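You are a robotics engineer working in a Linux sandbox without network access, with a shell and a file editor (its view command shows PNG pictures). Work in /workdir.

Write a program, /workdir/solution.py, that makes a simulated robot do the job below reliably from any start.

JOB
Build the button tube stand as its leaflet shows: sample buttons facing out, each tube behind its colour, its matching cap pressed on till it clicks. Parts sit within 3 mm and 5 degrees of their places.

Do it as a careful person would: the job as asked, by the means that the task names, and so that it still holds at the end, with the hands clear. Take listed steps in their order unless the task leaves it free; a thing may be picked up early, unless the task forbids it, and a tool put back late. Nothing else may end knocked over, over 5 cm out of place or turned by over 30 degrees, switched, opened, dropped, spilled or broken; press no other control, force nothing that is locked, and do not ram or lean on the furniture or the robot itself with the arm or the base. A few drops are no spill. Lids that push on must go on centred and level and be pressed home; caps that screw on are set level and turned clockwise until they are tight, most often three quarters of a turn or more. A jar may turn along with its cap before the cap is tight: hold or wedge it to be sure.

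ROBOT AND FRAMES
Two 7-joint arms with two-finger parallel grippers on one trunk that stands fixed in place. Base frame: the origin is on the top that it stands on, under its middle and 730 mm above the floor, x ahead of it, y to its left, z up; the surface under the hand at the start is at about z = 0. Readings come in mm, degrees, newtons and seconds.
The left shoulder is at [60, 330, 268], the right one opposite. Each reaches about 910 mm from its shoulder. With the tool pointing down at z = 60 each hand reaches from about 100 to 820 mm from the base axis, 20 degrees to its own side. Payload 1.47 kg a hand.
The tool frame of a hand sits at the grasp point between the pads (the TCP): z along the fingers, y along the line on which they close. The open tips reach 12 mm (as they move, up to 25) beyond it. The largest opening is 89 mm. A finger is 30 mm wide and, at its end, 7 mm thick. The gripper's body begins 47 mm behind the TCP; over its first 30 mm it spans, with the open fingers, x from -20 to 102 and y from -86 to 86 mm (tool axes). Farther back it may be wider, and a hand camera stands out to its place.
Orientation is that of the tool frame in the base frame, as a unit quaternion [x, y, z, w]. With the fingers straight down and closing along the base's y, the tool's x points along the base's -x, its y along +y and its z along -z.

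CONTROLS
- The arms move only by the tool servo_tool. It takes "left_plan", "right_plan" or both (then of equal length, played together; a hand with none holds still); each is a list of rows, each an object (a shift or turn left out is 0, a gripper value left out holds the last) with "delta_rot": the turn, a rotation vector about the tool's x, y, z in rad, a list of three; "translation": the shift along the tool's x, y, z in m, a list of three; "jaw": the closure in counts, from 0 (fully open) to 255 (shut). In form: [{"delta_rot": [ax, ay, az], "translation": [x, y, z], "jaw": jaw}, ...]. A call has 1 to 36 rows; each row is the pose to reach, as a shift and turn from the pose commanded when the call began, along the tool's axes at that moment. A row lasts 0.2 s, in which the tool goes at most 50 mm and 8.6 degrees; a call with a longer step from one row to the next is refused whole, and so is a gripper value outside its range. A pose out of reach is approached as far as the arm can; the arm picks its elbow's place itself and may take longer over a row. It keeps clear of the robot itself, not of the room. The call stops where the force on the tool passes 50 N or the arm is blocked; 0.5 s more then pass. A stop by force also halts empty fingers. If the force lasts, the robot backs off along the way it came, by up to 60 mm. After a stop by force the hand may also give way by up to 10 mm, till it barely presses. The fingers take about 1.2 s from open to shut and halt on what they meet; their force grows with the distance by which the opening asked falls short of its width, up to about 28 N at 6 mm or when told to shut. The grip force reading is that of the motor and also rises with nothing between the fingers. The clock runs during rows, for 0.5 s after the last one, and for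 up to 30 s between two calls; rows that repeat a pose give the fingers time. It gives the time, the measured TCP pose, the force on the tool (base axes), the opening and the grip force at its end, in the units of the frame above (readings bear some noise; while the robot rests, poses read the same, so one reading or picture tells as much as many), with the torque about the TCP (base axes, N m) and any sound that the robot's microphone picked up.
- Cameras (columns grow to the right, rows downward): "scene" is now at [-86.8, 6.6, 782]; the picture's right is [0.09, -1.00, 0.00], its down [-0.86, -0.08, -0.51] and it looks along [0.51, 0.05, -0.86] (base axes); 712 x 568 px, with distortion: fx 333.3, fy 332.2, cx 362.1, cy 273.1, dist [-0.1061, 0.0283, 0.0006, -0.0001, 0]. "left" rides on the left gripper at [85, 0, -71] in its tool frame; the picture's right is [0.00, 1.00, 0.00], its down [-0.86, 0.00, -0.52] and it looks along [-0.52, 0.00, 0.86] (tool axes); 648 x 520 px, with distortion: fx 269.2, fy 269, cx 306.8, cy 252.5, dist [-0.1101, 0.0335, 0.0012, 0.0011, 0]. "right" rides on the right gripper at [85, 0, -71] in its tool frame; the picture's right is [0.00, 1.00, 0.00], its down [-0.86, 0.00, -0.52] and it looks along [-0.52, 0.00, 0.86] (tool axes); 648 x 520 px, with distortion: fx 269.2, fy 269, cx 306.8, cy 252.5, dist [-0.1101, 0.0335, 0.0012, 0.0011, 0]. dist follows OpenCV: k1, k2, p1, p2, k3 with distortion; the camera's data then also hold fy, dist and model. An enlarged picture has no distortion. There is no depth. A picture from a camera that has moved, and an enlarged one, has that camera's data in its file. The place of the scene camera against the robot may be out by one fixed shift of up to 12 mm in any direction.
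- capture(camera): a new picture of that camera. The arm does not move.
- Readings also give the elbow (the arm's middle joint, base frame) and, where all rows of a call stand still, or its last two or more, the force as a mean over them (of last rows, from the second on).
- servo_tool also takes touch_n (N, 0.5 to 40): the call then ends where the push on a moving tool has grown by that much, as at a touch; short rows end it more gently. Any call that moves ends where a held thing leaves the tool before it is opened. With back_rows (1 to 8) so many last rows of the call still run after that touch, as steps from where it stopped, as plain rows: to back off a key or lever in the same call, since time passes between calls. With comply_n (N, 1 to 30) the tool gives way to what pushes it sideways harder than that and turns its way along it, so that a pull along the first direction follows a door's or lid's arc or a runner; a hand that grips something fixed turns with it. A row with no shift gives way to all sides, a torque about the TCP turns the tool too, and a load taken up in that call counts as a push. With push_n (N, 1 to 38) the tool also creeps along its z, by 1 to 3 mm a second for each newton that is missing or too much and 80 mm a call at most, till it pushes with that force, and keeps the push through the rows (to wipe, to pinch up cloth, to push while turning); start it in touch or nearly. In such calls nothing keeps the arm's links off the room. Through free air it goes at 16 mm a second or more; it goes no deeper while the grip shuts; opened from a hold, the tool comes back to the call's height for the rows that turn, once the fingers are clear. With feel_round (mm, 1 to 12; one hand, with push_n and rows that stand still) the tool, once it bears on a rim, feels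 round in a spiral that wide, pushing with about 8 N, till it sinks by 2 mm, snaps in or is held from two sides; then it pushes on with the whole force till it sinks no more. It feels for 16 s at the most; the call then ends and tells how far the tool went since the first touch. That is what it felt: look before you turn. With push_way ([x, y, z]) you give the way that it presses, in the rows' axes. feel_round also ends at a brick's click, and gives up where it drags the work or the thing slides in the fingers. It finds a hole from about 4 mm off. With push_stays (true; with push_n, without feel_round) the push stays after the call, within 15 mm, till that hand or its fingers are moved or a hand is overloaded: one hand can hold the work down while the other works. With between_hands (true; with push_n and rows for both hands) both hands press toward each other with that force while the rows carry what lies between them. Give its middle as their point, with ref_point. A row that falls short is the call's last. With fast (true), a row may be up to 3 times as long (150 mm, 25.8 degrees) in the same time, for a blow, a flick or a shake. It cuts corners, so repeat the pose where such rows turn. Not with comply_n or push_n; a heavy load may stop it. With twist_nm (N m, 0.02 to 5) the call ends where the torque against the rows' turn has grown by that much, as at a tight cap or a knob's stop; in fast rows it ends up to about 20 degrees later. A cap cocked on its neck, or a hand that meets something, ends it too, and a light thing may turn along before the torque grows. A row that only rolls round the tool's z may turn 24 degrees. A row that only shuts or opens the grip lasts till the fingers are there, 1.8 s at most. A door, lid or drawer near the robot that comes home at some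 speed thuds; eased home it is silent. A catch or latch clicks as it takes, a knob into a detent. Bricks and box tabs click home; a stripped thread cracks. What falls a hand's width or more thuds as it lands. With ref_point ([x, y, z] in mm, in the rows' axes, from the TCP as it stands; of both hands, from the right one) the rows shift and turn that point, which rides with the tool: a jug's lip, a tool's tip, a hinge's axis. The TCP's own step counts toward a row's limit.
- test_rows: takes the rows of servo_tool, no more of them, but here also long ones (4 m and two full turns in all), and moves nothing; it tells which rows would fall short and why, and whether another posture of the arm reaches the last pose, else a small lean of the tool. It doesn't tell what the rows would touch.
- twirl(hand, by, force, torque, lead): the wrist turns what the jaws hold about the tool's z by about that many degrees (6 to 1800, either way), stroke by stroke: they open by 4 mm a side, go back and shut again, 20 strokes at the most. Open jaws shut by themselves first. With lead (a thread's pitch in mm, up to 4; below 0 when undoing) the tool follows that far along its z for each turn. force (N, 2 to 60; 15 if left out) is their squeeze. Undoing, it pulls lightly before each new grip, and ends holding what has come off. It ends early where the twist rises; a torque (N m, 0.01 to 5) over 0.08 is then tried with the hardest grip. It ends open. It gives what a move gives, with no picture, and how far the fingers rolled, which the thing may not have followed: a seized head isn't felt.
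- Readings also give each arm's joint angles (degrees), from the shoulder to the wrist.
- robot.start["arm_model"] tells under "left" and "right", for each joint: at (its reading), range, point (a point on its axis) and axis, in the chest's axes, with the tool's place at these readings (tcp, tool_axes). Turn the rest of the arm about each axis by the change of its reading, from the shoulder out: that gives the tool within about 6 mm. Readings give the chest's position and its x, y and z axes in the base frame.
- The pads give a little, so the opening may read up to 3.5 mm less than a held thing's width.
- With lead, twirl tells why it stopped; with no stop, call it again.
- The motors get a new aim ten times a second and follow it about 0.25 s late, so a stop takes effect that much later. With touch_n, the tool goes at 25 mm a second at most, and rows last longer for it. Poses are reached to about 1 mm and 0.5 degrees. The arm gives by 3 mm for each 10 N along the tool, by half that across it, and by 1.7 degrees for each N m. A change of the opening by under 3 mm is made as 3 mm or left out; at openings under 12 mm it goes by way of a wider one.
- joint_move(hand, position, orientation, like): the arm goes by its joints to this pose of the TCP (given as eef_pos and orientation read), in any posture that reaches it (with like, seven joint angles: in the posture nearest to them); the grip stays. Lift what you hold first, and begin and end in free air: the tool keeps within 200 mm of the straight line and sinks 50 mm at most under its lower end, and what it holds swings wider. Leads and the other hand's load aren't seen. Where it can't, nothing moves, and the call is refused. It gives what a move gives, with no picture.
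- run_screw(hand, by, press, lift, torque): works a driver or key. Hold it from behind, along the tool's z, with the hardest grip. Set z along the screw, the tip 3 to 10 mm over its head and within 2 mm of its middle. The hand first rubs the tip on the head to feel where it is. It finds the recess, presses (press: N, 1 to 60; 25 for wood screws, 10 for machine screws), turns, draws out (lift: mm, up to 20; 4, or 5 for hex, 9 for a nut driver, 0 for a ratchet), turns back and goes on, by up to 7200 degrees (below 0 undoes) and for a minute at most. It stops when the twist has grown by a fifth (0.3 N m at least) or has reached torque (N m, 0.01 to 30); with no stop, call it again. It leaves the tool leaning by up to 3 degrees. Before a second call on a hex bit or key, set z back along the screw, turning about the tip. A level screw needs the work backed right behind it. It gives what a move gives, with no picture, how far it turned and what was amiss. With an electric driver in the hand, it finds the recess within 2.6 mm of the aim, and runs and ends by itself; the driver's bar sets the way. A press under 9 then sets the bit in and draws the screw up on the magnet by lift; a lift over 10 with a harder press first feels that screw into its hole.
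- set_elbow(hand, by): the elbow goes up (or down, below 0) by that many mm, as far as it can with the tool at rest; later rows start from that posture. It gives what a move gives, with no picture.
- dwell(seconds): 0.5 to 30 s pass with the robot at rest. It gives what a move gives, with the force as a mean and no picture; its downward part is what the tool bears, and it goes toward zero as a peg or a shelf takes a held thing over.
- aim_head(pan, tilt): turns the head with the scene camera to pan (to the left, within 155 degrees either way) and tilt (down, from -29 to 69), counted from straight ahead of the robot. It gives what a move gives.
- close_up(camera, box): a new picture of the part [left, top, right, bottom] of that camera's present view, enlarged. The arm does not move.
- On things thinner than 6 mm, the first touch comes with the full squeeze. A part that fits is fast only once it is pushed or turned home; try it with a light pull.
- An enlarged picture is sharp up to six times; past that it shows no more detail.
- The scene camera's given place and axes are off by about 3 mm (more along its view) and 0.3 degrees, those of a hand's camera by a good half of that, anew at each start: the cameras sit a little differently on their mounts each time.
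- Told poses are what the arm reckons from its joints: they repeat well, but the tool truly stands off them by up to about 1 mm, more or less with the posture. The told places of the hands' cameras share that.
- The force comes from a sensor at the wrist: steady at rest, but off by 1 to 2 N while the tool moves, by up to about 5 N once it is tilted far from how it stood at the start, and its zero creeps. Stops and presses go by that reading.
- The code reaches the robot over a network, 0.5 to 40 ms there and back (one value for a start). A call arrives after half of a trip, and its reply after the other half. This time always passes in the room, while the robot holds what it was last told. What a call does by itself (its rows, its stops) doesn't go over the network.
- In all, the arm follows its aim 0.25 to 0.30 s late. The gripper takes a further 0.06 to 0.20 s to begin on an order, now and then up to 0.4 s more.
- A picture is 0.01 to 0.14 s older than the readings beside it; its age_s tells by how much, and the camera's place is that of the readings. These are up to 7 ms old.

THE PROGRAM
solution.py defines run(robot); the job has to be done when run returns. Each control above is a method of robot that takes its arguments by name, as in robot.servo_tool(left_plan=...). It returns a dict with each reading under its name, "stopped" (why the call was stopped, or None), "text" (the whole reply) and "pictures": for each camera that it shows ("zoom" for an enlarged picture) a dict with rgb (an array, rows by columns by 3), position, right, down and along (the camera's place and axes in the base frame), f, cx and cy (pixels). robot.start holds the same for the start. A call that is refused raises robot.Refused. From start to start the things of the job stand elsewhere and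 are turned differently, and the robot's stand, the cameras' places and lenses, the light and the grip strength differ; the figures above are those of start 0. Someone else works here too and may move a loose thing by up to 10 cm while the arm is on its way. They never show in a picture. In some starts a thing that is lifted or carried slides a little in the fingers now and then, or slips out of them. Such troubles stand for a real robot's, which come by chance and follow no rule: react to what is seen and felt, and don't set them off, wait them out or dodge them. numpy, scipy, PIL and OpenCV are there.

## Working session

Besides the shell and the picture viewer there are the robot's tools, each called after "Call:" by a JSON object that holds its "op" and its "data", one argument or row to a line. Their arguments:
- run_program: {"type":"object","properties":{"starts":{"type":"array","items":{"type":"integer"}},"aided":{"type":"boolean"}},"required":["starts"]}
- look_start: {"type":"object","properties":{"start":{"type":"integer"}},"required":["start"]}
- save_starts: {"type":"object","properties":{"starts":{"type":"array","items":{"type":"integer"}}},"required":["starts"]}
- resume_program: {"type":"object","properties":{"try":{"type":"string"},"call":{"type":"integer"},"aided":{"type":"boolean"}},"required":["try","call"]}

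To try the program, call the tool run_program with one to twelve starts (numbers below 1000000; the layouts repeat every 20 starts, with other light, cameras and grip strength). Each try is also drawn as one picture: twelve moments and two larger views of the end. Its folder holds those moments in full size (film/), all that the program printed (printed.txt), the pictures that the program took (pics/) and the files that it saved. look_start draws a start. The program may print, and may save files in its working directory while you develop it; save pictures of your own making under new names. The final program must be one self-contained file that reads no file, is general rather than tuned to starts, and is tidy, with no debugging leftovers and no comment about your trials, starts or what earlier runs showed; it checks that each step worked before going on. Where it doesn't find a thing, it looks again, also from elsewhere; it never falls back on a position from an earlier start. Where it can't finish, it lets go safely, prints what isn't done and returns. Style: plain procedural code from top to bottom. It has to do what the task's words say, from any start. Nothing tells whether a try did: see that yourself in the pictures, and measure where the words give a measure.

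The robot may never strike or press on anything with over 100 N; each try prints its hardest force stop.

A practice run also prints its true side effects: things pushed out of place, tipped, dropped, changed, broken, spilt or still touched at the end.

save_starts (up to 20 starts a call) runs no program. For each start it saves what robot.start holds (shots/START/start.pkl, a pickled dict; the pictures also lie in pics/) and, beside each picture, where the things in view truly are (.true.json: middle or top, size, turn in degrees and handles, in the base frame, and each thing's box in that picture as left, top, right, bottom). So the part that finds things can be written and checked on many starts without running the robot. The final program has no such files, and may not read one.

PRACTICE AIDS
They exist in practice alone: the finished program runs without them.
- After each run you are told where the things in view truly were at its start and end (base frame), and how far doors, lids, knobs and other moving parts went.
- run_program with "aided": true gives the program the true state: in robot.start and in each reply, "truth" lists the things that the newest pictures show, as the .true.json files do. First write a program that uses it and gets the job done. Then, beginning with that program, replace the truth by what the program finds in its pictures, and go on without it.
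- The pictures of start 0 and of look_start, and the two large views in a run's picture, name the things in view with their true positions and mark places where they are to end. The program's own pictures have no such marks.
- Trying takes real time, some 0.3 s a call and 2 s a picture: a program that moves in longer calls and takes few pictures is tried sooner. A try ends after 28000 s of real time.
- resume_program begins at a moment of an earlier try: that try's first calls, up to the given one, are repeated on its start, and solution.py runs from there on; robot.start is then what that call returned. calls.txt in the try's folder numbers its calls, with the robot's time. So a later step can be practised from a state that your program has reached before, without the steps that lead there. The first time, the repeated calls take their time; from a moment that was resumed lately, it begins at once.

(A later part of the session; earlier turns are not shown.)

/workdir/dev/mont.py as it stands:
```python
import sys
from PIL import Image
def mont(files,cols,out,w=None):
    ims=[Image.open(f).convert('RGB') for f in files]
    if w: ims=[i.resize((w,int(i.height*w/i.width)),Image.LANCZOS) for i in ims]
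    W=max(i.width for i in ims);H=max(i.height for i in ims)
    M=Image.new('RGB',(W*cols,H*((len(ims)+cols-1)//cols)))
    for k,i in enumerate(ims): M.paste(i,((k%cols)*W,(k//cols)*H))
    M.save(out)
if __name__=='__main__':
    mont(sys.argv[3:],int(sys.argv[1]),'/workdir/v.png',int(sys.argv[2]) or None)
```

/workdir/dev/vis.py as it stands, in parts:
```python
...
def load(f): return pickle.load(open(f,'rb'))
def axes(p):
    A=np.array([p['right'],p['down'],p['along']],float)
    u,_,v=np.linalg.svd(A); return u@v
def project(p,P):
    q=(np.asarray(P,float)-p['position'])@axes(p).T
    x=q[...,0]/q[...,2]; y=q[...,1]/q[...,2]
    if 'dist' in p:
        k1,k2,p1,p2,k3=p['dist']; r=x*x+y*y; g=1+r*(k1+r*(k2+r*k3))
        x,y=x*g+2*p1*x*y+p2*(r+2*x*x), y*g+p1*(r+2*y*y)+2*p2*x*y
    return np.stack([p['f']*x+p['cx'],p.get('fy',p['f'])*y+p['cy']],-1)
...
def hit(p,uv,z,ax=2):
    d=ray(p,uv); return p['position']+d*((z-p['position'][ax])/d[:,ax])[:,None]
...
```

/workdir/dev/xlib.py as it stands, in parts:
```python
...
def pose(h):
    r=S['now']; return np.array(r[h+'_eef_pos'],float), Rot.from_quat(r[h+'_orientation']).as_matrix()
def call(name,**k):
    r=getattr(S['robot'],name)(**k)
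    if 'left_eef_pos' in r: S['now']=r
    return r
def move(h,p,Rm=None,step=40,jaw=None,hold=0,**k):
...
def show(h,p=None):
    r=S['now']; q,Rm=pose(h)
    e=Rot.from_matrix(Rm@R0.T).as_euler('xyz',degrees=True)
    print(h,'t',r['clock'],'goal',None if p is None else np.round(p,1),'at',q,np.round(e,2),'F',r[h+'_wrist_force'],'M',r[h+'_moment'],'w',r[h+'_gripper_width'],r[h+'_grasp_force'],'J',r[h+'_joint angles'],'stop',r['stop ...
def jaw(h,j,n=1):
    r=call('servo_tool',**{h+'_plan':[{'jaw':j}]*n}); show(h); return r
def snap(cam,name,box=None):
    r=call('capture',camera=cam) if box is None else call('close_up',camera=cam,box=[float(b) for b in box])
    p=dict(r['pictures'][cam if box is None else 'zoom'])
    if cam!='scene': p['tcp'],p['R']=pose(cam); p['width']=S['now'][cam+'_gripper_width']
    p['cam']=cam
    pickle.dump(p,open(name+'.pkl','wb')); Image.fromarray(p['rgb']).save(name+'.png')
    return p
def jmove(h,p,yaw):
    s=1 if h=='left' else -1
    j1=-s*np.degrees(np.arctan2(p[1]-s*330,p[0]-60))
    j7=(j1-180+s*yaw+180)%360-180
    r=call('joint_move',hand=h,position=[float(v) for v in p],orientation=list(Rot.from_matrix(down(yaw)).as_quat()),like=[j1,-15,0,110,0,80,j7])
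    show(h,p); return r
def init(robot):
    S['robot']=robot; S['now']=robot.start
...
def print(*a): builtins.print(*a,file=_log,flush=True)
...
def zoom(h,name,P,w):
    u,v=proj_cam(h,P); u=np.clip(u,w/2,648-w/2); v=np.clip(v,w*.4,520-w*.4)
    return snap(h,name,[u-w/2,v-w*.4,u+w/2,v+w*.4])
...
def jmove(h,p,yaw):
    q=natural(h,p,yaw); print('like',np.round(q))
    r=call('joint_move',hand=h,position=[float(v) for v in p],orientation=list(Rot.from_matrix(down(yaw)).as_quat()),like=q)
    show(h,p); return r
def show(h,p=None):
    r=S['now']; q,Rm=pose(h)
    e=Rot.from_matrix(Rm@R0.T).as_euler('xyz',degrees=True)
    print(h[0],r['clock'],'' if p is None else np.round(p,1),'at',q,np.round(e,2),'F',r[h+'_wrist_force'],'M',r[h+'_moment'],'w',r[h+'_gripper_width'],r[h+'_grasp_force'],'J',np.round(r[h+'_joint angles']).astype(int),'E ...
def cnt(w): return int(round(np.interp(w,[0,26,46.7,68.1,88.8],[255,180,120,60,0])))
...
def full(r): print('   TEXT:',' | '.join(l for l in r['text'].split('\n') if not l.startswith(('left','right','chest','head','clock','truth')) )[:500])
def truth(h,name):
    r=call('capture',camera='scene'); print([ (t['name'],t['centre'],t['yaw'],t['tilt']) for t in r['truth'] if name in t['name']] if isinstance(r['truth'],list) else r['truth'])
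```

View /workdir/v.png

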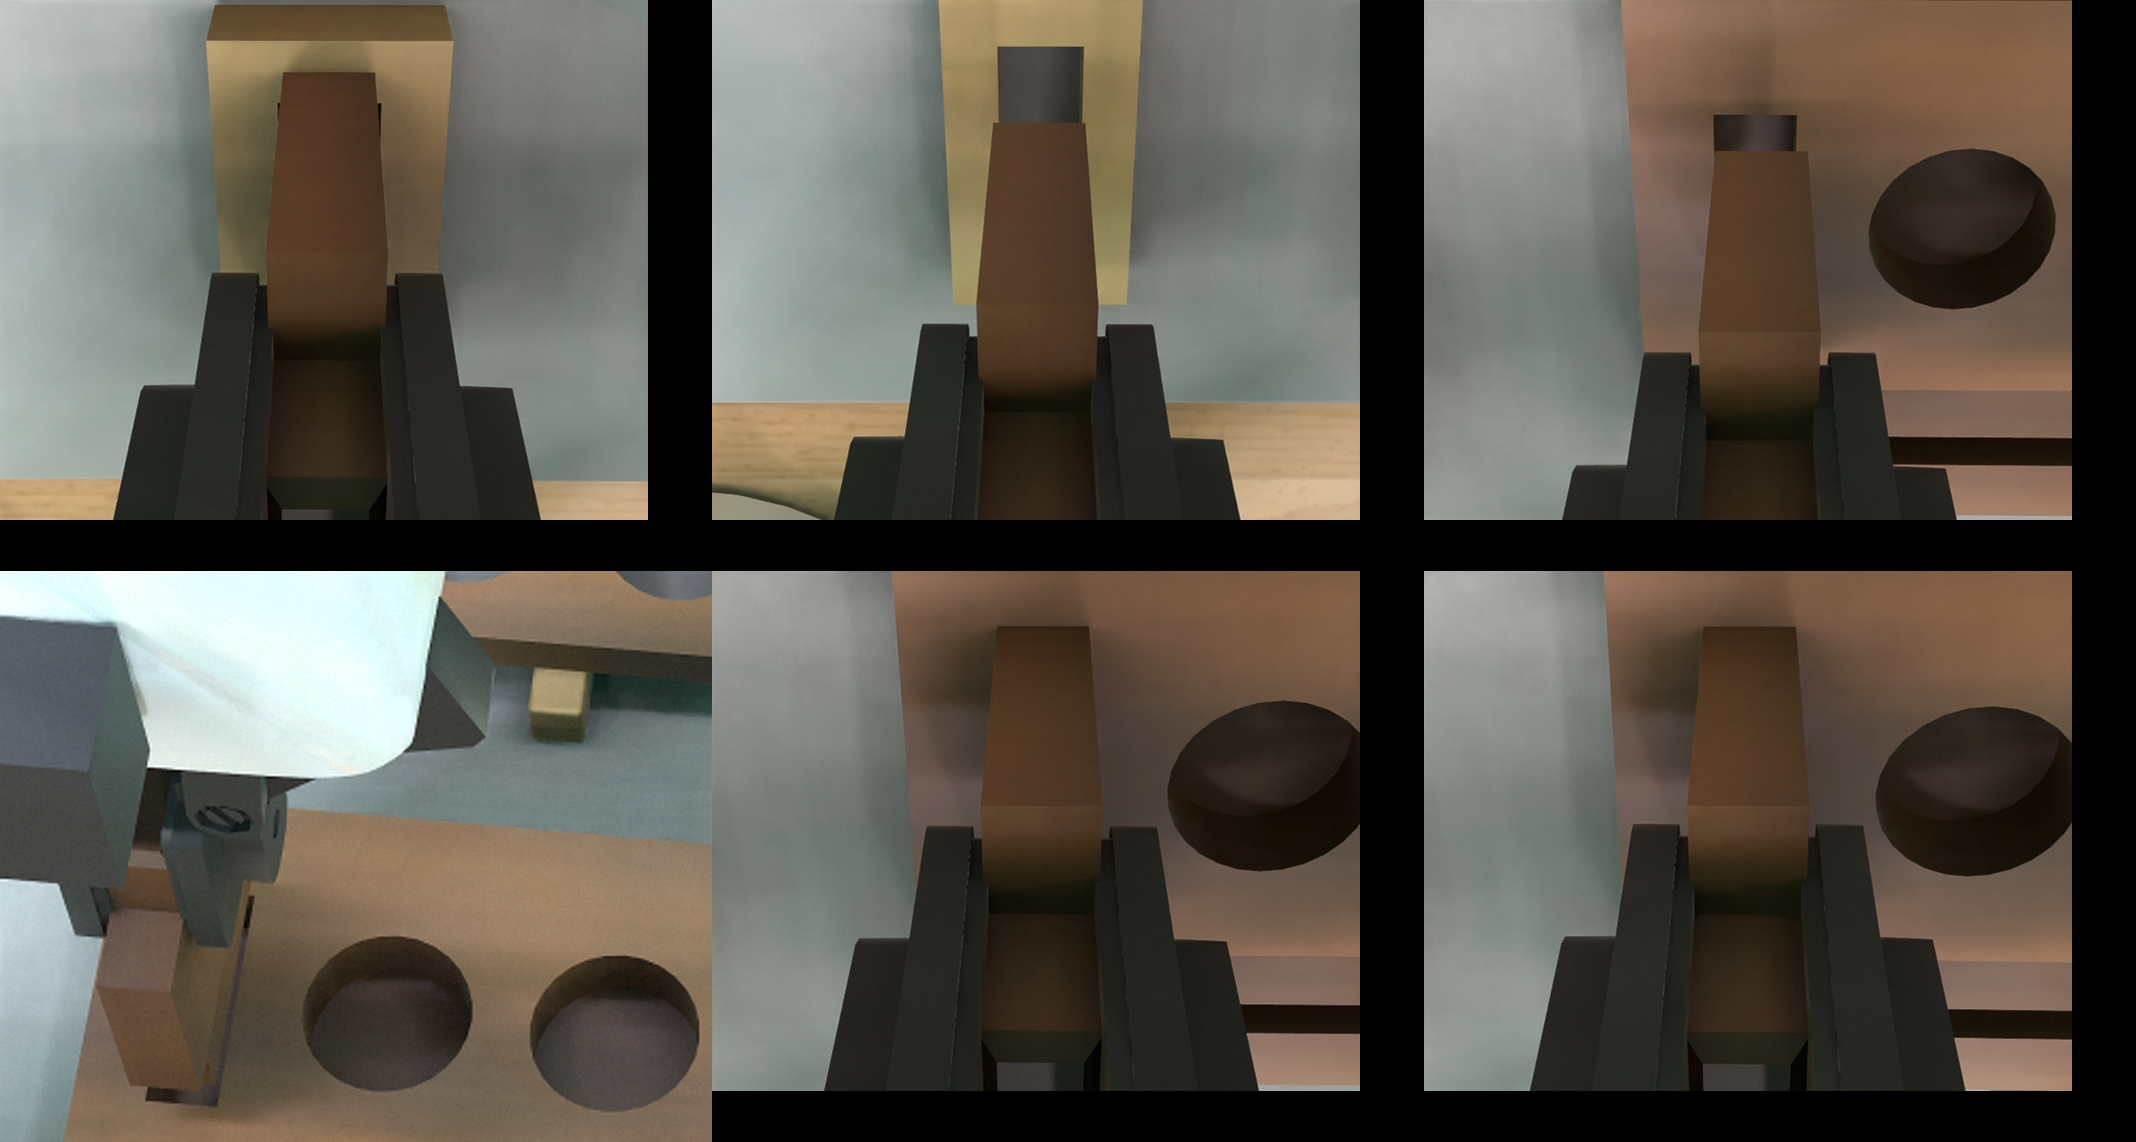

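```bash
cd /workdir/dev; python3 - <<'EOF'
from vis import *
from scipy.spatial.transform import Rotation as Rot
import glob
np.set_printoptions(precision=2,suppress=True,linewidth=200)
A0=np.array([[0,1,0],[-.856,0,-.5171],[-.5171,0,.856]]); u,_,v=np.linalg.svd(A0);A0=u@v
def rep(p,t,R):
    d=p['position']-t-R@[85,0,-71]; w=np.degrees(Rot.from_matrix(axes(p).T@(A0@R.T)).as_rotvec())
    return f'world {d} tool {R.T@d} rot world {w} tool {R.T@w}'
for k in [0,2,3,4,5,7]:
    p=load(f'../runs/004_start0/v{k}_full.pkl'); print(k,rep(p,p['tcp'],p['R']))
for n in ['e0','c4','s5']:
    p=load(f'../runs/005_start0/{n}.pkl'); print(n,rep(p,p['tcp'],p['R']))
for n in ['ep_a1','ep_a-1']:
    p=load(f'../runs/007_start0/{n}.pkl'); print(n,rep(p,p['tcp'],p['R']))
rows=[]
for s in range(20):
    st=load(f'../shots/{s}/start.pkl'); row=[]
    for h in['left','right']:
        p=st['pictures'][h]; R=Rot.from_quat(st[h+'_orientation']).as_matrix()
        if s<8: print(s,h,rep(p,st[h+'_eef_pos'],R)[:28],p['cx'],p['cy'])
        row.append(np.hstack([cv2.resize(p['rgb'][285:315,170:210],None,fx=4,fy=4,interpolation=cv2.INTER_CUBIC)]))
    rows.append(np.vstack(row))
from PIL import Image
Image.fromarray(np.vstack([np.hstack(rows[:10]),np.hstack(rows[10:])])).save('../v.png')
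EOF
```

```text
0 world [ 1.04 -0.06 -0.33] tool [-1.04 -0.05  0.33] rot world [0.02 0.04 0.07] tool [-0.02  0.04 -0.07]
2 world [ 1.14 -0.31 -0.13] tool [-1.14 -0.31  0.13] rot world [0.06 0.1  0.06] tool [-0.06  0.1  -0.06]
3 world [ 0.84 -0.2  -0.06] tool [ 0.2  -0.84  0.06] rot world [-0.01  0.01 -0.06] tool [-0.01  0.01  0.06]
4 world [ 1.16 -0.3   0.21] tool [ 0.3  -1.16 -0.22] rot world [-0.07 -0.03 -0.05] tool [0.03 0.07 0.05]
5 world [ 1.56 -0.24 -0.03] tool [1.56 0.25 0.03] rot world [0.03 0.01 0.02] tool [ 0.03 -0.01 -0.02]
7 world [ 1.34 -0.27 -0.57] tool [1.34 0.26 0.57] rot world [-0.03  0.08 -0.03] tool [-0.03 -0.08  0.03]
e0 world [-0.72 -0.3  -1.18] tool [-0.29 -0.72  1.18] rot world [-0.03 -0.05  0.04] tool [-0.05 -0.03 -0.04]
c4 world [-0.63 -0.62 -1.37] tool [ 0.38 -0.79  1.37] rot world [ 0.04 -0.01 -0.  ] tool [-0.04  0.01  0.  ]
s5 world [-0.86 -0.8  -1.24] tool [-0.8  -0.86  1.24] rot world [ 0.02 -0.    0.03] tool [-0.    0.02 -0.03]
ep_a1 world [-0.8  -0.76 -1.2 ] tool [-0.8   0.76  1.2 ] rot world [0.04 0.04 0.02] tool [ 0.04 -0.04 -0.02]
ep_a-1 world [ 1.38 -0.33 -0.14] tool [1.38 0.33 0.14] rot world [ 0.    0.05 -0.01] tool [ 0.   -0.05  0.01]
0 left world [ 1.3  -0.03  0.3 ] to 306.8 252.5
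0 right world [-0.26 -0.68 -1.03] to 306.8 252.5
1 left world [-1.4  0.1  0.1] tool  306.8 252.5
1 right world [ 0.5  0.6 -1.4] tool  306.8 252.5
2 left world [-1.   -1.23  0.1 ] to 306.8 252.5
2 right world [-0.1  1.  -1.5] tool  306.8 252.5
3 left world [ 0.4   1.03 -0.2 ] to 306.8 252.5
3 right world [ 0.2  -0.86 -1.3 ] to 306.8 252.5
4 left world [ 0.6 -1.2  0. ] tool  306.8 252.5
4 right world [-0.76  0.24 -1.23] to 306.8 252.5
5 left world [ 0.1  -1.66  0.  ] to 306.8 252.5
5 right world [-0.9   0.43 -1.2 ] to 306.8 252.5
6 left world [-1.4 -0.8  0.2] tool  306.8 252.5
6 right world [ 0.3  1.  -1.3] tool  306.8 252.5
7 left world [ 0.8 -0.8  0.2] tool  306.8 252.5
7 right world [-0.9 -0.1 -1.3] tool  306.8 252.5
```

View /workdir/v.png

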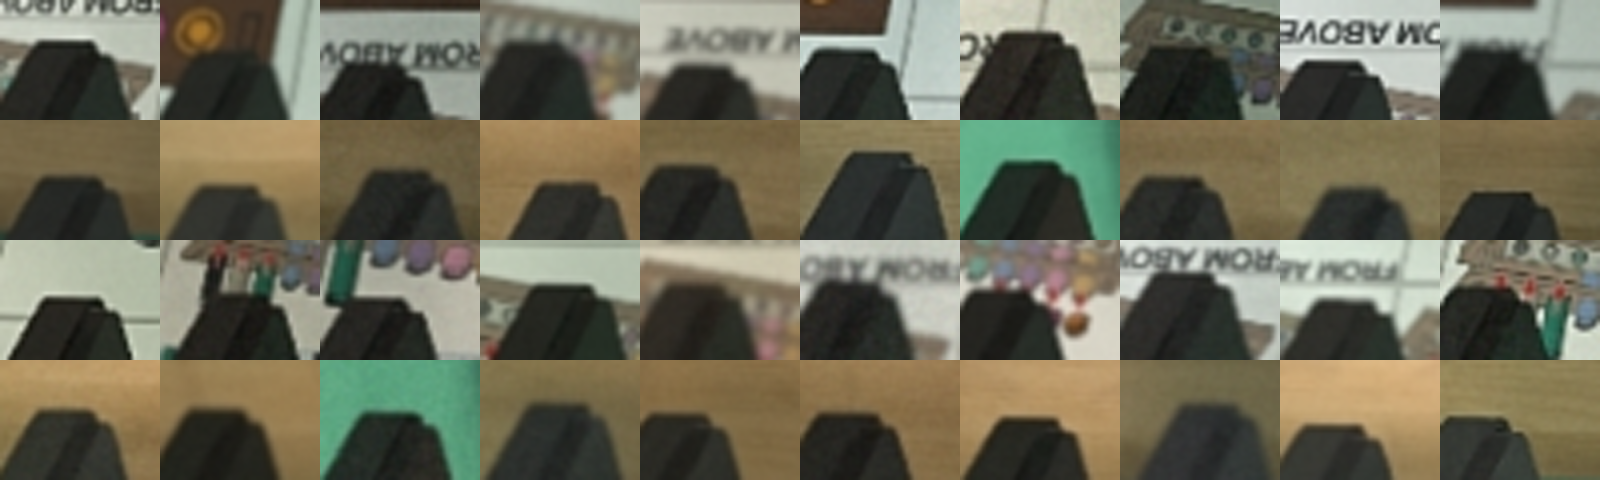

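```bash
cd /workdir; python3 - <<'EOF'
import sys; sys.path.insert(0,'dev')
from vis import *
np.set_printoptions(precision=1,suppress=True,linewidth=200)
def toolpic(p):
    q=dict(p); R=p['R']; q['position']=np.array([85,0,-71.])
    for k in('right','down','along'): q[k]=R.T@p[k]
    return q
p=toolpic(load('runs/004_start0/f255.pkl'))
uv=[(1640-1296,572-520),(1643-1296,625-520),(1674-1296,625-520),(1680-1296,720-520),(1648-1296,703-520),(1712-1296,740-520),(1675-1296,750-520),(1838-1296,843-520)]
for x in(15,12,10): print(x,hit(p,uv,x,0)[:,1:].round(1).tolist())
EOF
tail -3 runs/007_start0/calls.txt
cat > dev/e5.py <<'EOF'
def run(robot):
    init(robot)
    h='left'
    move(h,[355,0,120],90,jaw=cnt(68))
    move(h,[355,0,39],90,touch_n=8)
    jaw(h,255)
    move(h,[355,0,125],90,step=15)
    snap(h,'pl_a')
    move(h,[251,-1,112],90,step=20)
    snap(h,'pl_b')
    snap('scene','pl_s',[295,255,465,360])
    r=move(h,[251,-1,85],90,touch_n=8); full(r)
    snap(h,'pl_c')
    jaw(h,cnt(68))
    move(h,[251,0,150],90)
    truth(h,'')
    move(h,[437,0,130],90,jaw=cnt(30))
    move(h,[437,0,56],90,touch_n=8)
    jaw(h,255)
    snap(h,'st_a')
    move(h,[437,0,150],90,step=15)
    snap('scene','st_s0',[320,200,450,280])
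    move(h,[202.5,-1,150],90,step=20)
    move(h,[202.5,-1,90],90,touch_n=5)
    snap(h,'st_b')
    snap('scene','st_s',[295,255,465,360])
EOF
cat dev/xlib.py dev/e5.py > solution.py
```

```text
15 [[6.0, 23.6], [5.8, 5.5], [12.2, 5.5], [10.8, -17.3], [5.7, -13.9], [15.5, -21.0], [9.4, -22.8], [29.6, -36.4]]
12 [[6.3, 27.6], [6.1, 8.7], [12.7, 8.7], [11.3, -15.0], [6.0, -11.5], [16.2, -18.9], [9.8, -20.7], [30.9, -34.9]]
10 [[6.4, 30.3], [6.2, 10.9], [13.0, 10.9], [11.6, -13.5], [6.1, -9.8], [16.6, -17.5], [10.1, -19.3], [31.7, -33.9]]
34 68.5 s servo_tool
35 69.7 s servo_tool
36 69.7 s capture
```

Call:
{"op": "resume_program", "data": {
  "try": "007_start0",
  "call": 36,
  "aided": true
}}

```text
start 0: the program ran to its end; ended at 102 s after 23 calls; force stops 0; side effects: rack strip is still touched; picture: runs/008_start0/film.png
truly, at the start (base frame, mm): holed plate middle [355.0, 0.0, 26.0], turned -90.0 degrees; sample strip middle [438.0, 0.0, 31.0], turned -90.0 degrees; end piece middle [220.0, 245.0, 45.0], turned -90.0 degrees; end piece middle [220.0, -245.0, 45.0], turned -90.0 degrees; orange button tube middle [365.0, 295.0, 54.0], turned -90.0 degrees; pink button tube middle [300.0, 225.0, 54.0], turned -90.0 degrees; purple button tube middle [430.0, 295.0, 54.0], turned -90.0 degrees; blue button tube middle [300.0, 365.0, 54.0], turned -90.0 degrees; teal button tube middle [365.0, 365.0, 54.0], turned -90.0 degrees; white button tube middle [300.0, 295.0, 54.0], turned -90.0 degrees; black button tube middle [365.0, 225.0, 54.0], turned -90.0 degrees; orange tube cap middle [300.0, -295.0, 19.0], turned -90.0 degrees; pink tube cap middle [384.0, -365.0, 19.0], turned 150.0 degrees; purple tube cap middle [365.0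, -225.0, 19.0], turned -90.0 degrees; blue tube cap middle [433.0, -277.0, 19.0], turned 91.0 degrees; teal tube cap middle [300.0, -225.0, 19.0], turned -90.0 degrees
truly, at the end (base frame, mm): holed plate middle [251.0, -1.0, 78.0], turned -90.0 degrees; sample strip middle [203.0, -1.0, 66.0], turned -90.0 degrees; end piece middle [251.0, 152.0, 56.0], turned -90.0 degrees; end piece middle [250.0, -154.0, 56.0], turned -90.0 degrees; pink button tube middle [300.0, 225.0, 54.0], turned -90.0 degrees; blue button tube middle [300.0, 365.0, 54.0], turned -90.0 degrees; white button tube middle [300.0, 295.0, 54.0], turned -90.0 degrees; black button tube middle [365.0, 225.0, 54.0], turned -90.0 degrees; orange tube cap middle [300.0, -295.0, 19.0], turned -90.0 degrees; pink tube cap middle [384.0, -365.0, 19.0], turned 150.0 degrees; purple tube cap middle [365.0, -225.0, 19.0], turned -90.0 degrees; blue tube cap middle [433.0, -277.0, 19.0], turned 91.0 degrees; teal tube cap middle [300.0, -225.0, 19.0], turned -90.0 degrees; white tube cap middle [300.0, -365.0, 19.0], turned -90.0 degrees; black tube cap middle [365.0, -295.0, 19.0], turned -90.0 degrees; tube stand base middle [239.0, -1.0, 21.0], turned -90.0 degrees
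```

```bash
cd /workdir; d=$(ls -d runs/* | tail -1); cat $d/log.txt | sed -e 's/{.truth.*//; s/ J .* E \[[^]]*\]//' | cut -c1-230; cd $d; python3 ../../dev/mont.py 3 640 pl_b.png pl_s.png pl_c.png st_a.png st_b.png st_s.png
```

```text
l 72.7 [355   0 120] at [356.5  -0.8 120.4] [-0.08 -0.08 89.68] F [0.6, 0.2, -0.1] M [-0.01, 0.09, -0.01] w 68.1 0.1  
l 76.5 [355   0  39] at [354.6  -0.   39.3] [-0.08  0.24 90.32] F [0.3, -0.4, 0.2] M [0.08, 0.03, -0.01] w 68.1 0.1  
l 78.5  at [354.5  -0.1  39.4] [-0.08  0.24 90.32] F [0.3, -0.7, 0.3] M [0.0, 0.06, -0.02] w 52.0 26.6  {'left_mean force': [0.27, -0.47, 0.76], 'right_mean force': [0.83, 0.16, 0.12]}
l 80.2 [355   0 125] at [355.4   0.3 125. ] [-0.24 -0.08 89.84] F [0.7, -0.5, -0.9] M [0.07, 0.1, 0.0] w 52.0 26.7  
l 82.2 [251  -1 112] at [250.9  -1.4 112.6] [ 0.24 -0.08 89.84] F [0.3, 0.2, -0.9] M [-0.03, 0.04, 0.0] w 52.0 26.6  
l 84.5 [251  -1  85] at [251.2  -1.8  91.6] [-0.16  0.32 89.84] F [0.3, 0.1, 1.2] M [0.03, 0.03, -0.06] w 52.0 26.5 stopped in row 1 (left hand): the force on the tool changed by as much as was asked; the commanded pose now lies o
   TEXT: stopped in row 1 (left hand): the force on the tool changed by as much as was asked; the commanded pose now lies on the row's line, as far along as the tool got
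l 85.8  at [250.9  -1.7  91.5] [ 0.   -0.16 90.  ] F [0.0, -0.3, -0.2] M [0.04, 0.0, 0.01] w 68.1 0.1  {'left_mean force': [0.16, -0.08, 0.06], 'right_mean force': [0.85, 0.1, 0.13]}
l 86.8 [251   0 150] at [250.4   1.4 150.5] [ 0.    0.16 90.  ] F [0.6, 0.1, -0.1] M [-0.02, 0.09, -0.01] w 68.1 0.1  
[('holed plate', [251.0, -1.0, 78.0], -90.0, 0), ('sample strip', [438.0, 0.0, 31.0], -90.0, 0), ('end piece', [251.0, 152.0, 56.0], -90.0, 0), ('end piece', [250.0, -154.0, 56.0], -90.0, 0), ('orange button tube', [365.0, 295.0, 
l 88.4 [437   0 130] at [437.8   0.1 129.6] [ 0.16  0.16 90.  ] F [0.1, -0.3, 0.2] M [0.04, 0.01, 0.01] w 29.9 0.1  
l 91.9 [437   0  56] at [436.3  -0.3  56.1] [ 0.   -0.32 90.  ] F [0.3, 0.1, 0.0] M [-0.02, 0.05, 0.0] w 29.9 0.0  
l 93.3  at [436.8  -0.1  56. ] [-0.   -0.32 90.16] F [0.9, 0.2, 0.4] M [-0.03, 0.03, 0.03] w 10.3 27.8  {'left_mean force': [0.92, 0.15, 0.24], 'right_mean force': [0.79, 0.11, 0.11]}
l 95.5 [437   0 150] at [436.7   0.4 150.4] [-0.08  0.24 90.  ] F [0.3, 0.1, -0.6] M [-0.01, 0.03, 0.01] w 10.3 27.9  
l 98.7 [202.5  -1.  150. ] at [202.4  -0.6 148.9] [ 0.24 -0.24 90.  ] F [0.6, -0.2, -0.3] M [0.03, 0.08, 0.0] w 10.3 28.4  
l 101.7 [202.5  -1.   90. ] at [202.5  -1.2  90.3] [-0.32  0.16 90.  ] F [0.6, 0.1, -0.2] M [-0.01, 0.1, 0.0] w 10.3 28.3  
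```

View /workdir/v.png

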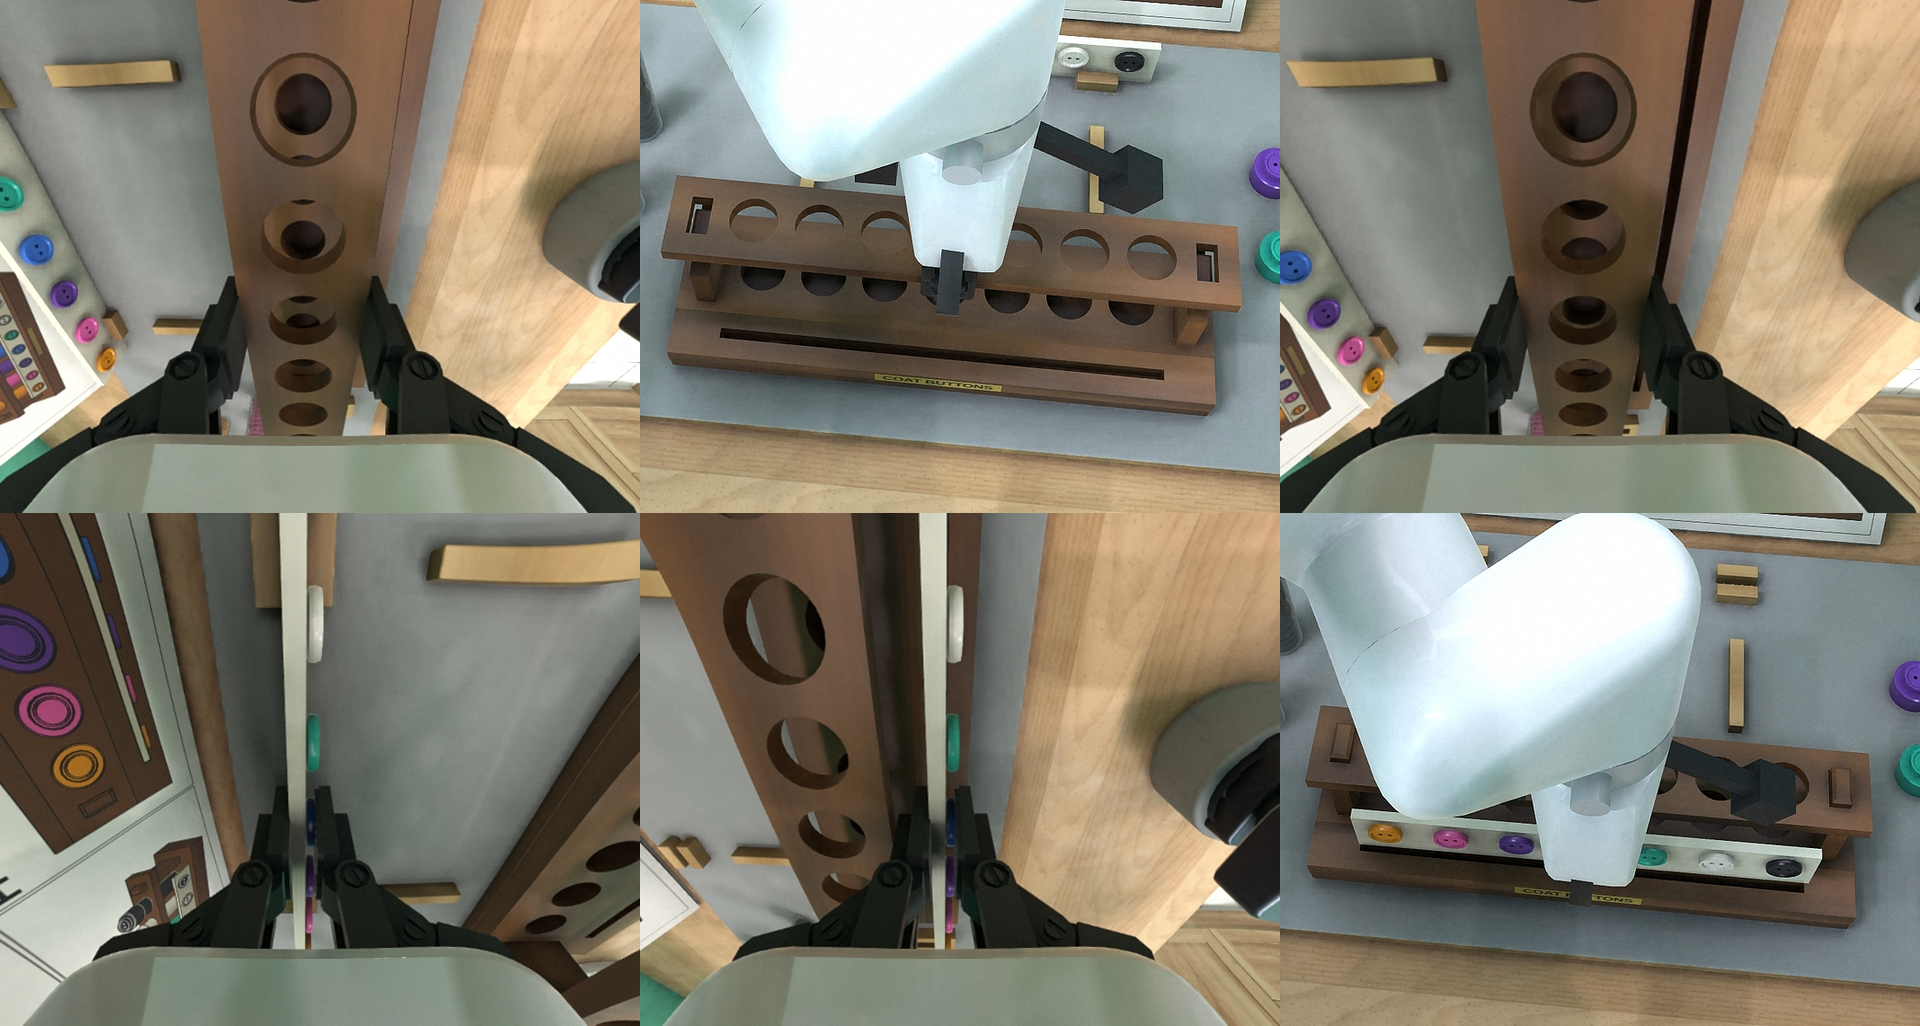

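```bash
cd /workdir; tail -2 runs/008_start0/calls.txt; sed -i 's/^def truth(h,name):/def truth_old(h,name):/' dev/xlib.py; cat >> dev/xlib.py <<'EOF'
def truth(h,name):
    r=call('capture',camera=h); print([ (t['name'],t['centre'],t['yaw'],t['tilt']) for t in r['truth'] if name in t['name']])
EOF
cat > dev/e6.py <<'EOF'
def run(robot):
    init(robot)
    h='left'
    r=move(h,[202.8,-1,66],90,touch_n=4)
    if pose(h)[0][2]>75:
        snap('scene','st_s',[295,255,465,360])
        r=call('servo_tool',**{h+'_plan':[{}]*3},push_n=8,feel_round=3); show(h); full(r)
    snap('scene','st_s2',[295,255,465,360])
    jaw(h,cnt(15))
    p=pose(h)[0]
    move(h,[p[0],p[1],130],90,step=15)
    truth(h,'strip');truth(h,'base')
    move(h,[300,225,190],90,jaw=cnt(48))
    move(h,[300,225,135],90)
    zoom(h,'tu_0',[300,225,70],220)
    move(h,[300,225,100],90,touch_n=8)
    jaw(h,255)
    move(h,[300,225,190],90,step=25)
    zoom(h,'tu_a',[300,225,150],260)
    move(h,[251,79,190],90,step=25)
    zoom(h,'tu_b',[251,79,140],260)
    r=move(h,[251,79,105],90,touch_n=4)
    jaw(h,cnt(48))
    move(h,[251,79,160],90)
    zoom(h,'tu_c',[251,79,110],200)
    truth(h,'pink button')
    move(h,[300,300,300],90)
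    h='right'
    jmove(h,[384,-365,200],270)
    move(h,[384,-365,70],270,jaw=cnt(50))
    move(h,[384,-365,36],270,touch_n=8)
    jaw(h,255)
    zoom(h,'ca_0',[384,-365,20],130)
    move(h,[384,-365,150],270,step=25)
    zoom(h,'ca_a',[384,-365,130],130)
    move(h,[251,79,150],270,step=25)
    zoom(h,'ca_b',[251,79,115],160)
    r=move(h,[251,79,120],270,touch_n=3)
    zoom(h,'ca_c',[251,79,115],160)
    for i in range(14):
        r=call('servo_tool',right_plan=[{'translation':[0,0,.0015]}]); show(h); full(r)
        if r['right_wrist_force'][2]>35: break
    zoom(h,'ca_d',[251,79,115],160)
    jaw(h,cnt(50))
    move(h,[251,79,170],270)
    zoom(h,'ca_e',[251,79,115],200)
    truth(h,'pink')
EOF
cat dev/xlib.py dev/e6.py > solution.py
```

```text
58 101.7 s capture
59 101.9 s close_up
```

Call:
{"op": "resume_program", "data": {
  "try": "008_start0",
  "call": 57,
  "aided": true
}}

```text
start 0: the program ran to its end; ended at 153 s after 51 calls; force stops 0; side effects: none; picture: runs/009_start0/film.png
truly, at the start (base frame, mm): holed plate middle [355.0, 0.0, 26.0], turned -90.0 degrees; sample strip middle [438.0, 0.0, 31.0], turned -90.0 degrees; end piece middle [220.0, 245.0, 45.0], turned -90.0 degrees; end piece middle [220.0, -245.0, 45.0], turned -90.0 degrees; orange button tube middle [365.0, 295.0, 54.0], turned -90.0 degrees; pink button tube middle [300.0, 225.0, 54.0], turned -90.0 degrees; purple button tube middle [430.0, 295.0, 54.0], turned -90.0 degrees; blue button tube middle [300.0, 365.0, 54.0], turned -90.0 degrees; teal button tube middle [365.0, 365.0, 54.0], turned -90.0 degrees; white button tube middle [300.0, 295.0, 54.0], turned -90.0 degrees; black button tube middle [365.0, 225.0, 54.0], turned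 -90.0 degrees; orange tube cap middle [300.0, -295.0, 19.0], turned -90.0 degrees; pink tube cap middle [384.0, -365.0, 19.0], turned 150.0 degrees; purple tube cap middle [365.0, -225.0, 19.0], turned -90.0 degrees; blue tube cap middle [433.0, -277.0, 19.0], turned 91.0 degrees; teal tube cap middle [300.0, -225.0, 19.0], turned -90.0 degrees
truly, at the end (base frame, mm): holed plate middle [252.0, 0.0, 78.0], turned -90.0 degrees; sample strip middle [203.0, 0.0, 41.0], turned -90.0 degrees; end piece middle [252.0, 152.0, 56.0], turned -90.0 degrees; end piece middle [250.0, -154.0, 56.0], turned -90.0 degrees; orange button tube middle [365.0, 295.0, 54.0], turned -90.0 degrees; pink button tube middle [252.0, 80.0, 64.0], turned -92.0 degrees; purple button tube middle [430.0, 295.0, 54.0], turned -90.0 degrees; blue button tube middle [300.0, 365.0, 54.0], turned -90.0 degrees; teal button tube middle [365.0, 365.0, 54.0], turned -90.0 degrees; white button tube middle [300.0, 295.0, 54.0], turned -90.0 degrees; black button tube middle [365.0, 225.0, 54.0], turned -90.0 degrees; orange tube cap middle [300.0, -295.0, 19.0], turned -90.0 degrees; pink tube cap middle [252.0, 80.0, 107.0], turned 149.0 degrees; purple tube cap middle [365.0, -225.0, 19.0], turned -90.0 degrees; blue tube cap middle [433.0, -277.0, 19.0], turned 91.0 degrees; teal tube cap middle [300.0, -225.0, 19.0], turned -90.0 degrees
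```

```bash
cd /workdir; d=$(ls -d runs/* | tail -1); cat $d/log.txt | sed -e 's/{.truth.*//; s/ J .* E \[[^]]*\]//; s/{.left_mean.*//' | grep -v 'TEXT: $' | cut -c1-190; cd $d; python3 ../../dev/mont.py 4 480 st_s2.png tu_0.png tu_a.png tu_b.png tu_c.png ca_0.png ca_a.png ca_b.png ca_c.png ca_d.png ca_e.png
```

```text
l 103.2 [202.8  -1.   66. ] at [202.8  -0.8  66.4] [ 0.16  0.   89.84] F [0.1, -0.2, -0.2] M [0.08, 0.1, -0.03] w 10.3 28.3  
l 105.0  at [202.5  -1.   66.8] [ 0.16  0.   89.84] F [-0.2, -0.6, 1.8] M [-0.01, 0.03, -0.02] w 14.5 0.0  
l 106.6 [202.5  -1.  130. ] at [202.7  -0.7 129.6] [ 0.24  0.08 89.84] F [0.4, 0.0, 0.1] M [0.02, 0.05, 0.0] w 14.5 0.1  
[('sample strip', [203.0, 0.0, 41.0], -90.0, 0)]
[]
l 108.6 [300 225 190] at [298.8 225.4 191.3] [-0.24  0.08 90.16] F [0.1, 0.0, 0.0] M [0.02, 0.01, 0.01] w 48.3 0.1  
l 109.6 [300 225 135] at [300.1 224.8 134.7] [ 0.08 -0.57 90.08] F [0.6, 0.0, -0.4] M [0.0, 0.09, 0.01] w 48.3 0.1  
l 111.8 [300 225 100] at [299.9 224.8 100.4] [ 0.    0.   90.16] F [0.0, 0.0, -0.1] M [0.01, 0.0, 0.01] w 48.3 0.2  
l 113.1  at [299.7 225.  100.2] [-0.08  0.41 90.16] F [0.4, 0.0, 0.2] M [0.01, 0.06, 0.0] w 28.1 27.9  
l 114.5 [300 225 190] at [300.2 225.  189.6] [ 0.16  0.   89.68] F [0.0, -0.2, -0.5] M [0.03, 0.0, 0.0] w 28.1 28.1  
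l 116.7 [251  79 190] at [251.1  78.4 189.9] [-0.24 -0.08 90.32] F [0.2, 0.3, -0.4] M [-0.07, 0.05, -0.01] w 28.1 27.7  
l 120.5 [251  79 105] at [251.3  78.9 122.3] [-0.16 -0.   89.84] F [0.0, -0.3, -0.7] M [-0.01, 0.08, 0.01] w 28.1 27.7 stopped in row 3 (left hand): the force on the tool changed by as much 
l 121.7  at [251.3  78.8 122.2] [-0.16 -0.   89.84] F [0.3, -0.2, -0.3] M [0.01, 0.06, 0.0] w 48.8 0.0  
l 122.5 [251  79 160] at [251.6  79.6 160.5] [ 0.    0.   90.32] F [0.2, 0.0, -0.2] M [-0.02, 0.04, 0.0] w 48.8 0.1  
[('pink button tube', [252.0, 79.0, 64.0], -90.0, 0)]
l 124.7 [300 300 300] at [300.7 299.3 299.8] [ 0.    0.   89.68] F [0.2, -0.4, 0.5] M [0.05, 0.03, 0.01] w 48.8 0.1  
like [ -6. -27.   0. 147.   0.  60. -96.]
r 126.0 [ 384 -365  200] at [ 384.3 -364.7  199.8] [ -0.08  -0.24 -90.  ] F [0.9, 0.2, -0.1] M [-0.04, 0.13, 0.01] w 40.0 0.2  
r 127.3 [ 384 -365   70] at [ 384.3 -364.6   70.6] [ -0.08   0.41 -90.  ] F [0.8, 0.0, 0.1] M [0.0, 0.12, -0.01] w 49.9 0.0  
r 129.3 [ 384 -365   36] at [ 383.6 -364.7   35.6] [  0.08  -0.08 -90.  ] F [0.5, 0.0, -0.2] M [0.0, 0.08, 0.0] w 49.9 0.1  
r 130.7  at [ 383.7 -365.    35.6] [  0.08  -0.08 -90.  ] F [0.4, 0.0, 0.4] M [-0.03, 0.08, 0.0] w 32.9 27.6  
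r 132.5 [ 384 -365  150] at [ 383.5 -364.7  150. ] [  0.08  -0.08 -90.  ] F [0.7, 0.1, -0.1] M [-0.02, 0.1, 0.0] w 32.9 27.4  
r 137.1 [251  79 150] at [251.3  79.  149.9] [  0.     0.16 -90.  ] F [0.8, 0.1, -0.1] M [0.0, 0.11, 0.0] w 32.9 27.8  
r 139.2 [251  79 120] at [251.1  78.6 124.8] [  0.   0. -90.] F [0.5, -0.2, 1.1] M [-0.01, 0.11, 0.0] w 32.9 28.1 stopped in row 1 (right hand): the force on the tool changed by as much as w
r 140.2  at [251.4  79.  124.8] [  0.16   0.   -90.  ] F [0.2, -0.7, 4.4] M [-0.07, 0.12, 0.0] w 32.9 28.3  
r 141.0  at [251.5  79.6 125. ] [  0.16   0.   -90.  ] F [0.0, -1.3, 6.6] M [-0.08, 0.14, 0.01] w 32.9 28.5  
r 141.7  at [251.4  79.6 124.9] [  0.08   0.08 -90.  ] F [0.2, -1.4, 8.1] M [-0.07, 0.15, 0.0] w 32.9 28.3  
r 142.5  at [251.8  80.3 124.7] [  0.08   0.08 -90.  ] F [-0.8, -1.9, 12.0] M [-0.06, 0.16, 0.01] w 32.9 27.7  
r 143.3  at [251.8  80.4 124.6] [  0.16   0.16 -90.  ] F [-1.0, -2.4, 14.1] M [-0.05, 0.18, 0.01] w 32.9 28.0  
r 144.1  at [251.6  81.  123.1] [  0.16   0.32 -90.  ] F [-1.6, -2.5, 15.4] M [-0.03, 0.24, 0.0] w 32.9 27.7  {'heard': 'snap'}
   TEXT: heard: snap
r 144.9  at [251.6  81.3 122.6] [  0.24   0.41 -90.  ] F [-1.9, -2.5, 16.8] M [0.01, 0.2, 0.0] w 32.9 28.0  
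r 145.6  at [251.7  81.8 121. ] [  0.24   0.41 -90.  ] F [-2.0, -2.3, 16.7] M [-0.06, 0.22, 0.01] w 32.9 27.4  
r 146.4  at [251.7  82.  119.5] [  0.08   0.41 -90.  ] F [-2.0, -2.5, 17.1] M [-0.02, 0.25, 0.0] w 32.9 27.7  
r 147.2  at [251.6  81.6 118.2] [  0.16   0.49 -90.  ] F [-2.1, -1.9, 16.6] M [-0.03, 0.21, 0.01] w 32.9 28.3  
r 148.0  at [251.8  81.7 116.6] [  0.08   0.41 -90.  ] F [-2.0, -2.2, 17.3] M [-0.02, 0.21, 0.02] w 32.9 27.8  
r 148.8  at [251.7  81.9 115. ] [  0.08   0.41 -90.  ] F [-1.8, -1.9, 16.8] M [-0.07, 0.25, 0.01] w 32.9 28.2  
r 149.5  at [252.   82.2 113.4] [  0.24   0.4  -89.84] F [-1.7, -1.9, 17.0] M [-0.06, 0.25, 0.0] w 32.9 27.9  
r 150.3  at [251.9  82.  112.3] [  0.24   0.4  -89.84] F [-1.7, -1.8, 16.7] M [-0.06, 0.24, 0.02] w 32.9 27.4  
r 152.1  at [251.8  81.7 112.3] [  0.08   0.24 -89.84] F [0.6, 0.0, -0.1] M [-0.01, 0.09, 0.0] w 50.4 0.2  
r 153.1 [251  79 170] at [250.2  76.2 161.5] [ -0.    -0.32 -89.92] F [0.9, -0.2, -0.5] M [0.02, 0.13, 0.0] w 50.4 0.1  
[('pink button tube', [252.0, 80.0, 64.0], -92.0, 0), ('pink tube cap', [252.0, 80.0, 107.0], 149.0, 0)]
```

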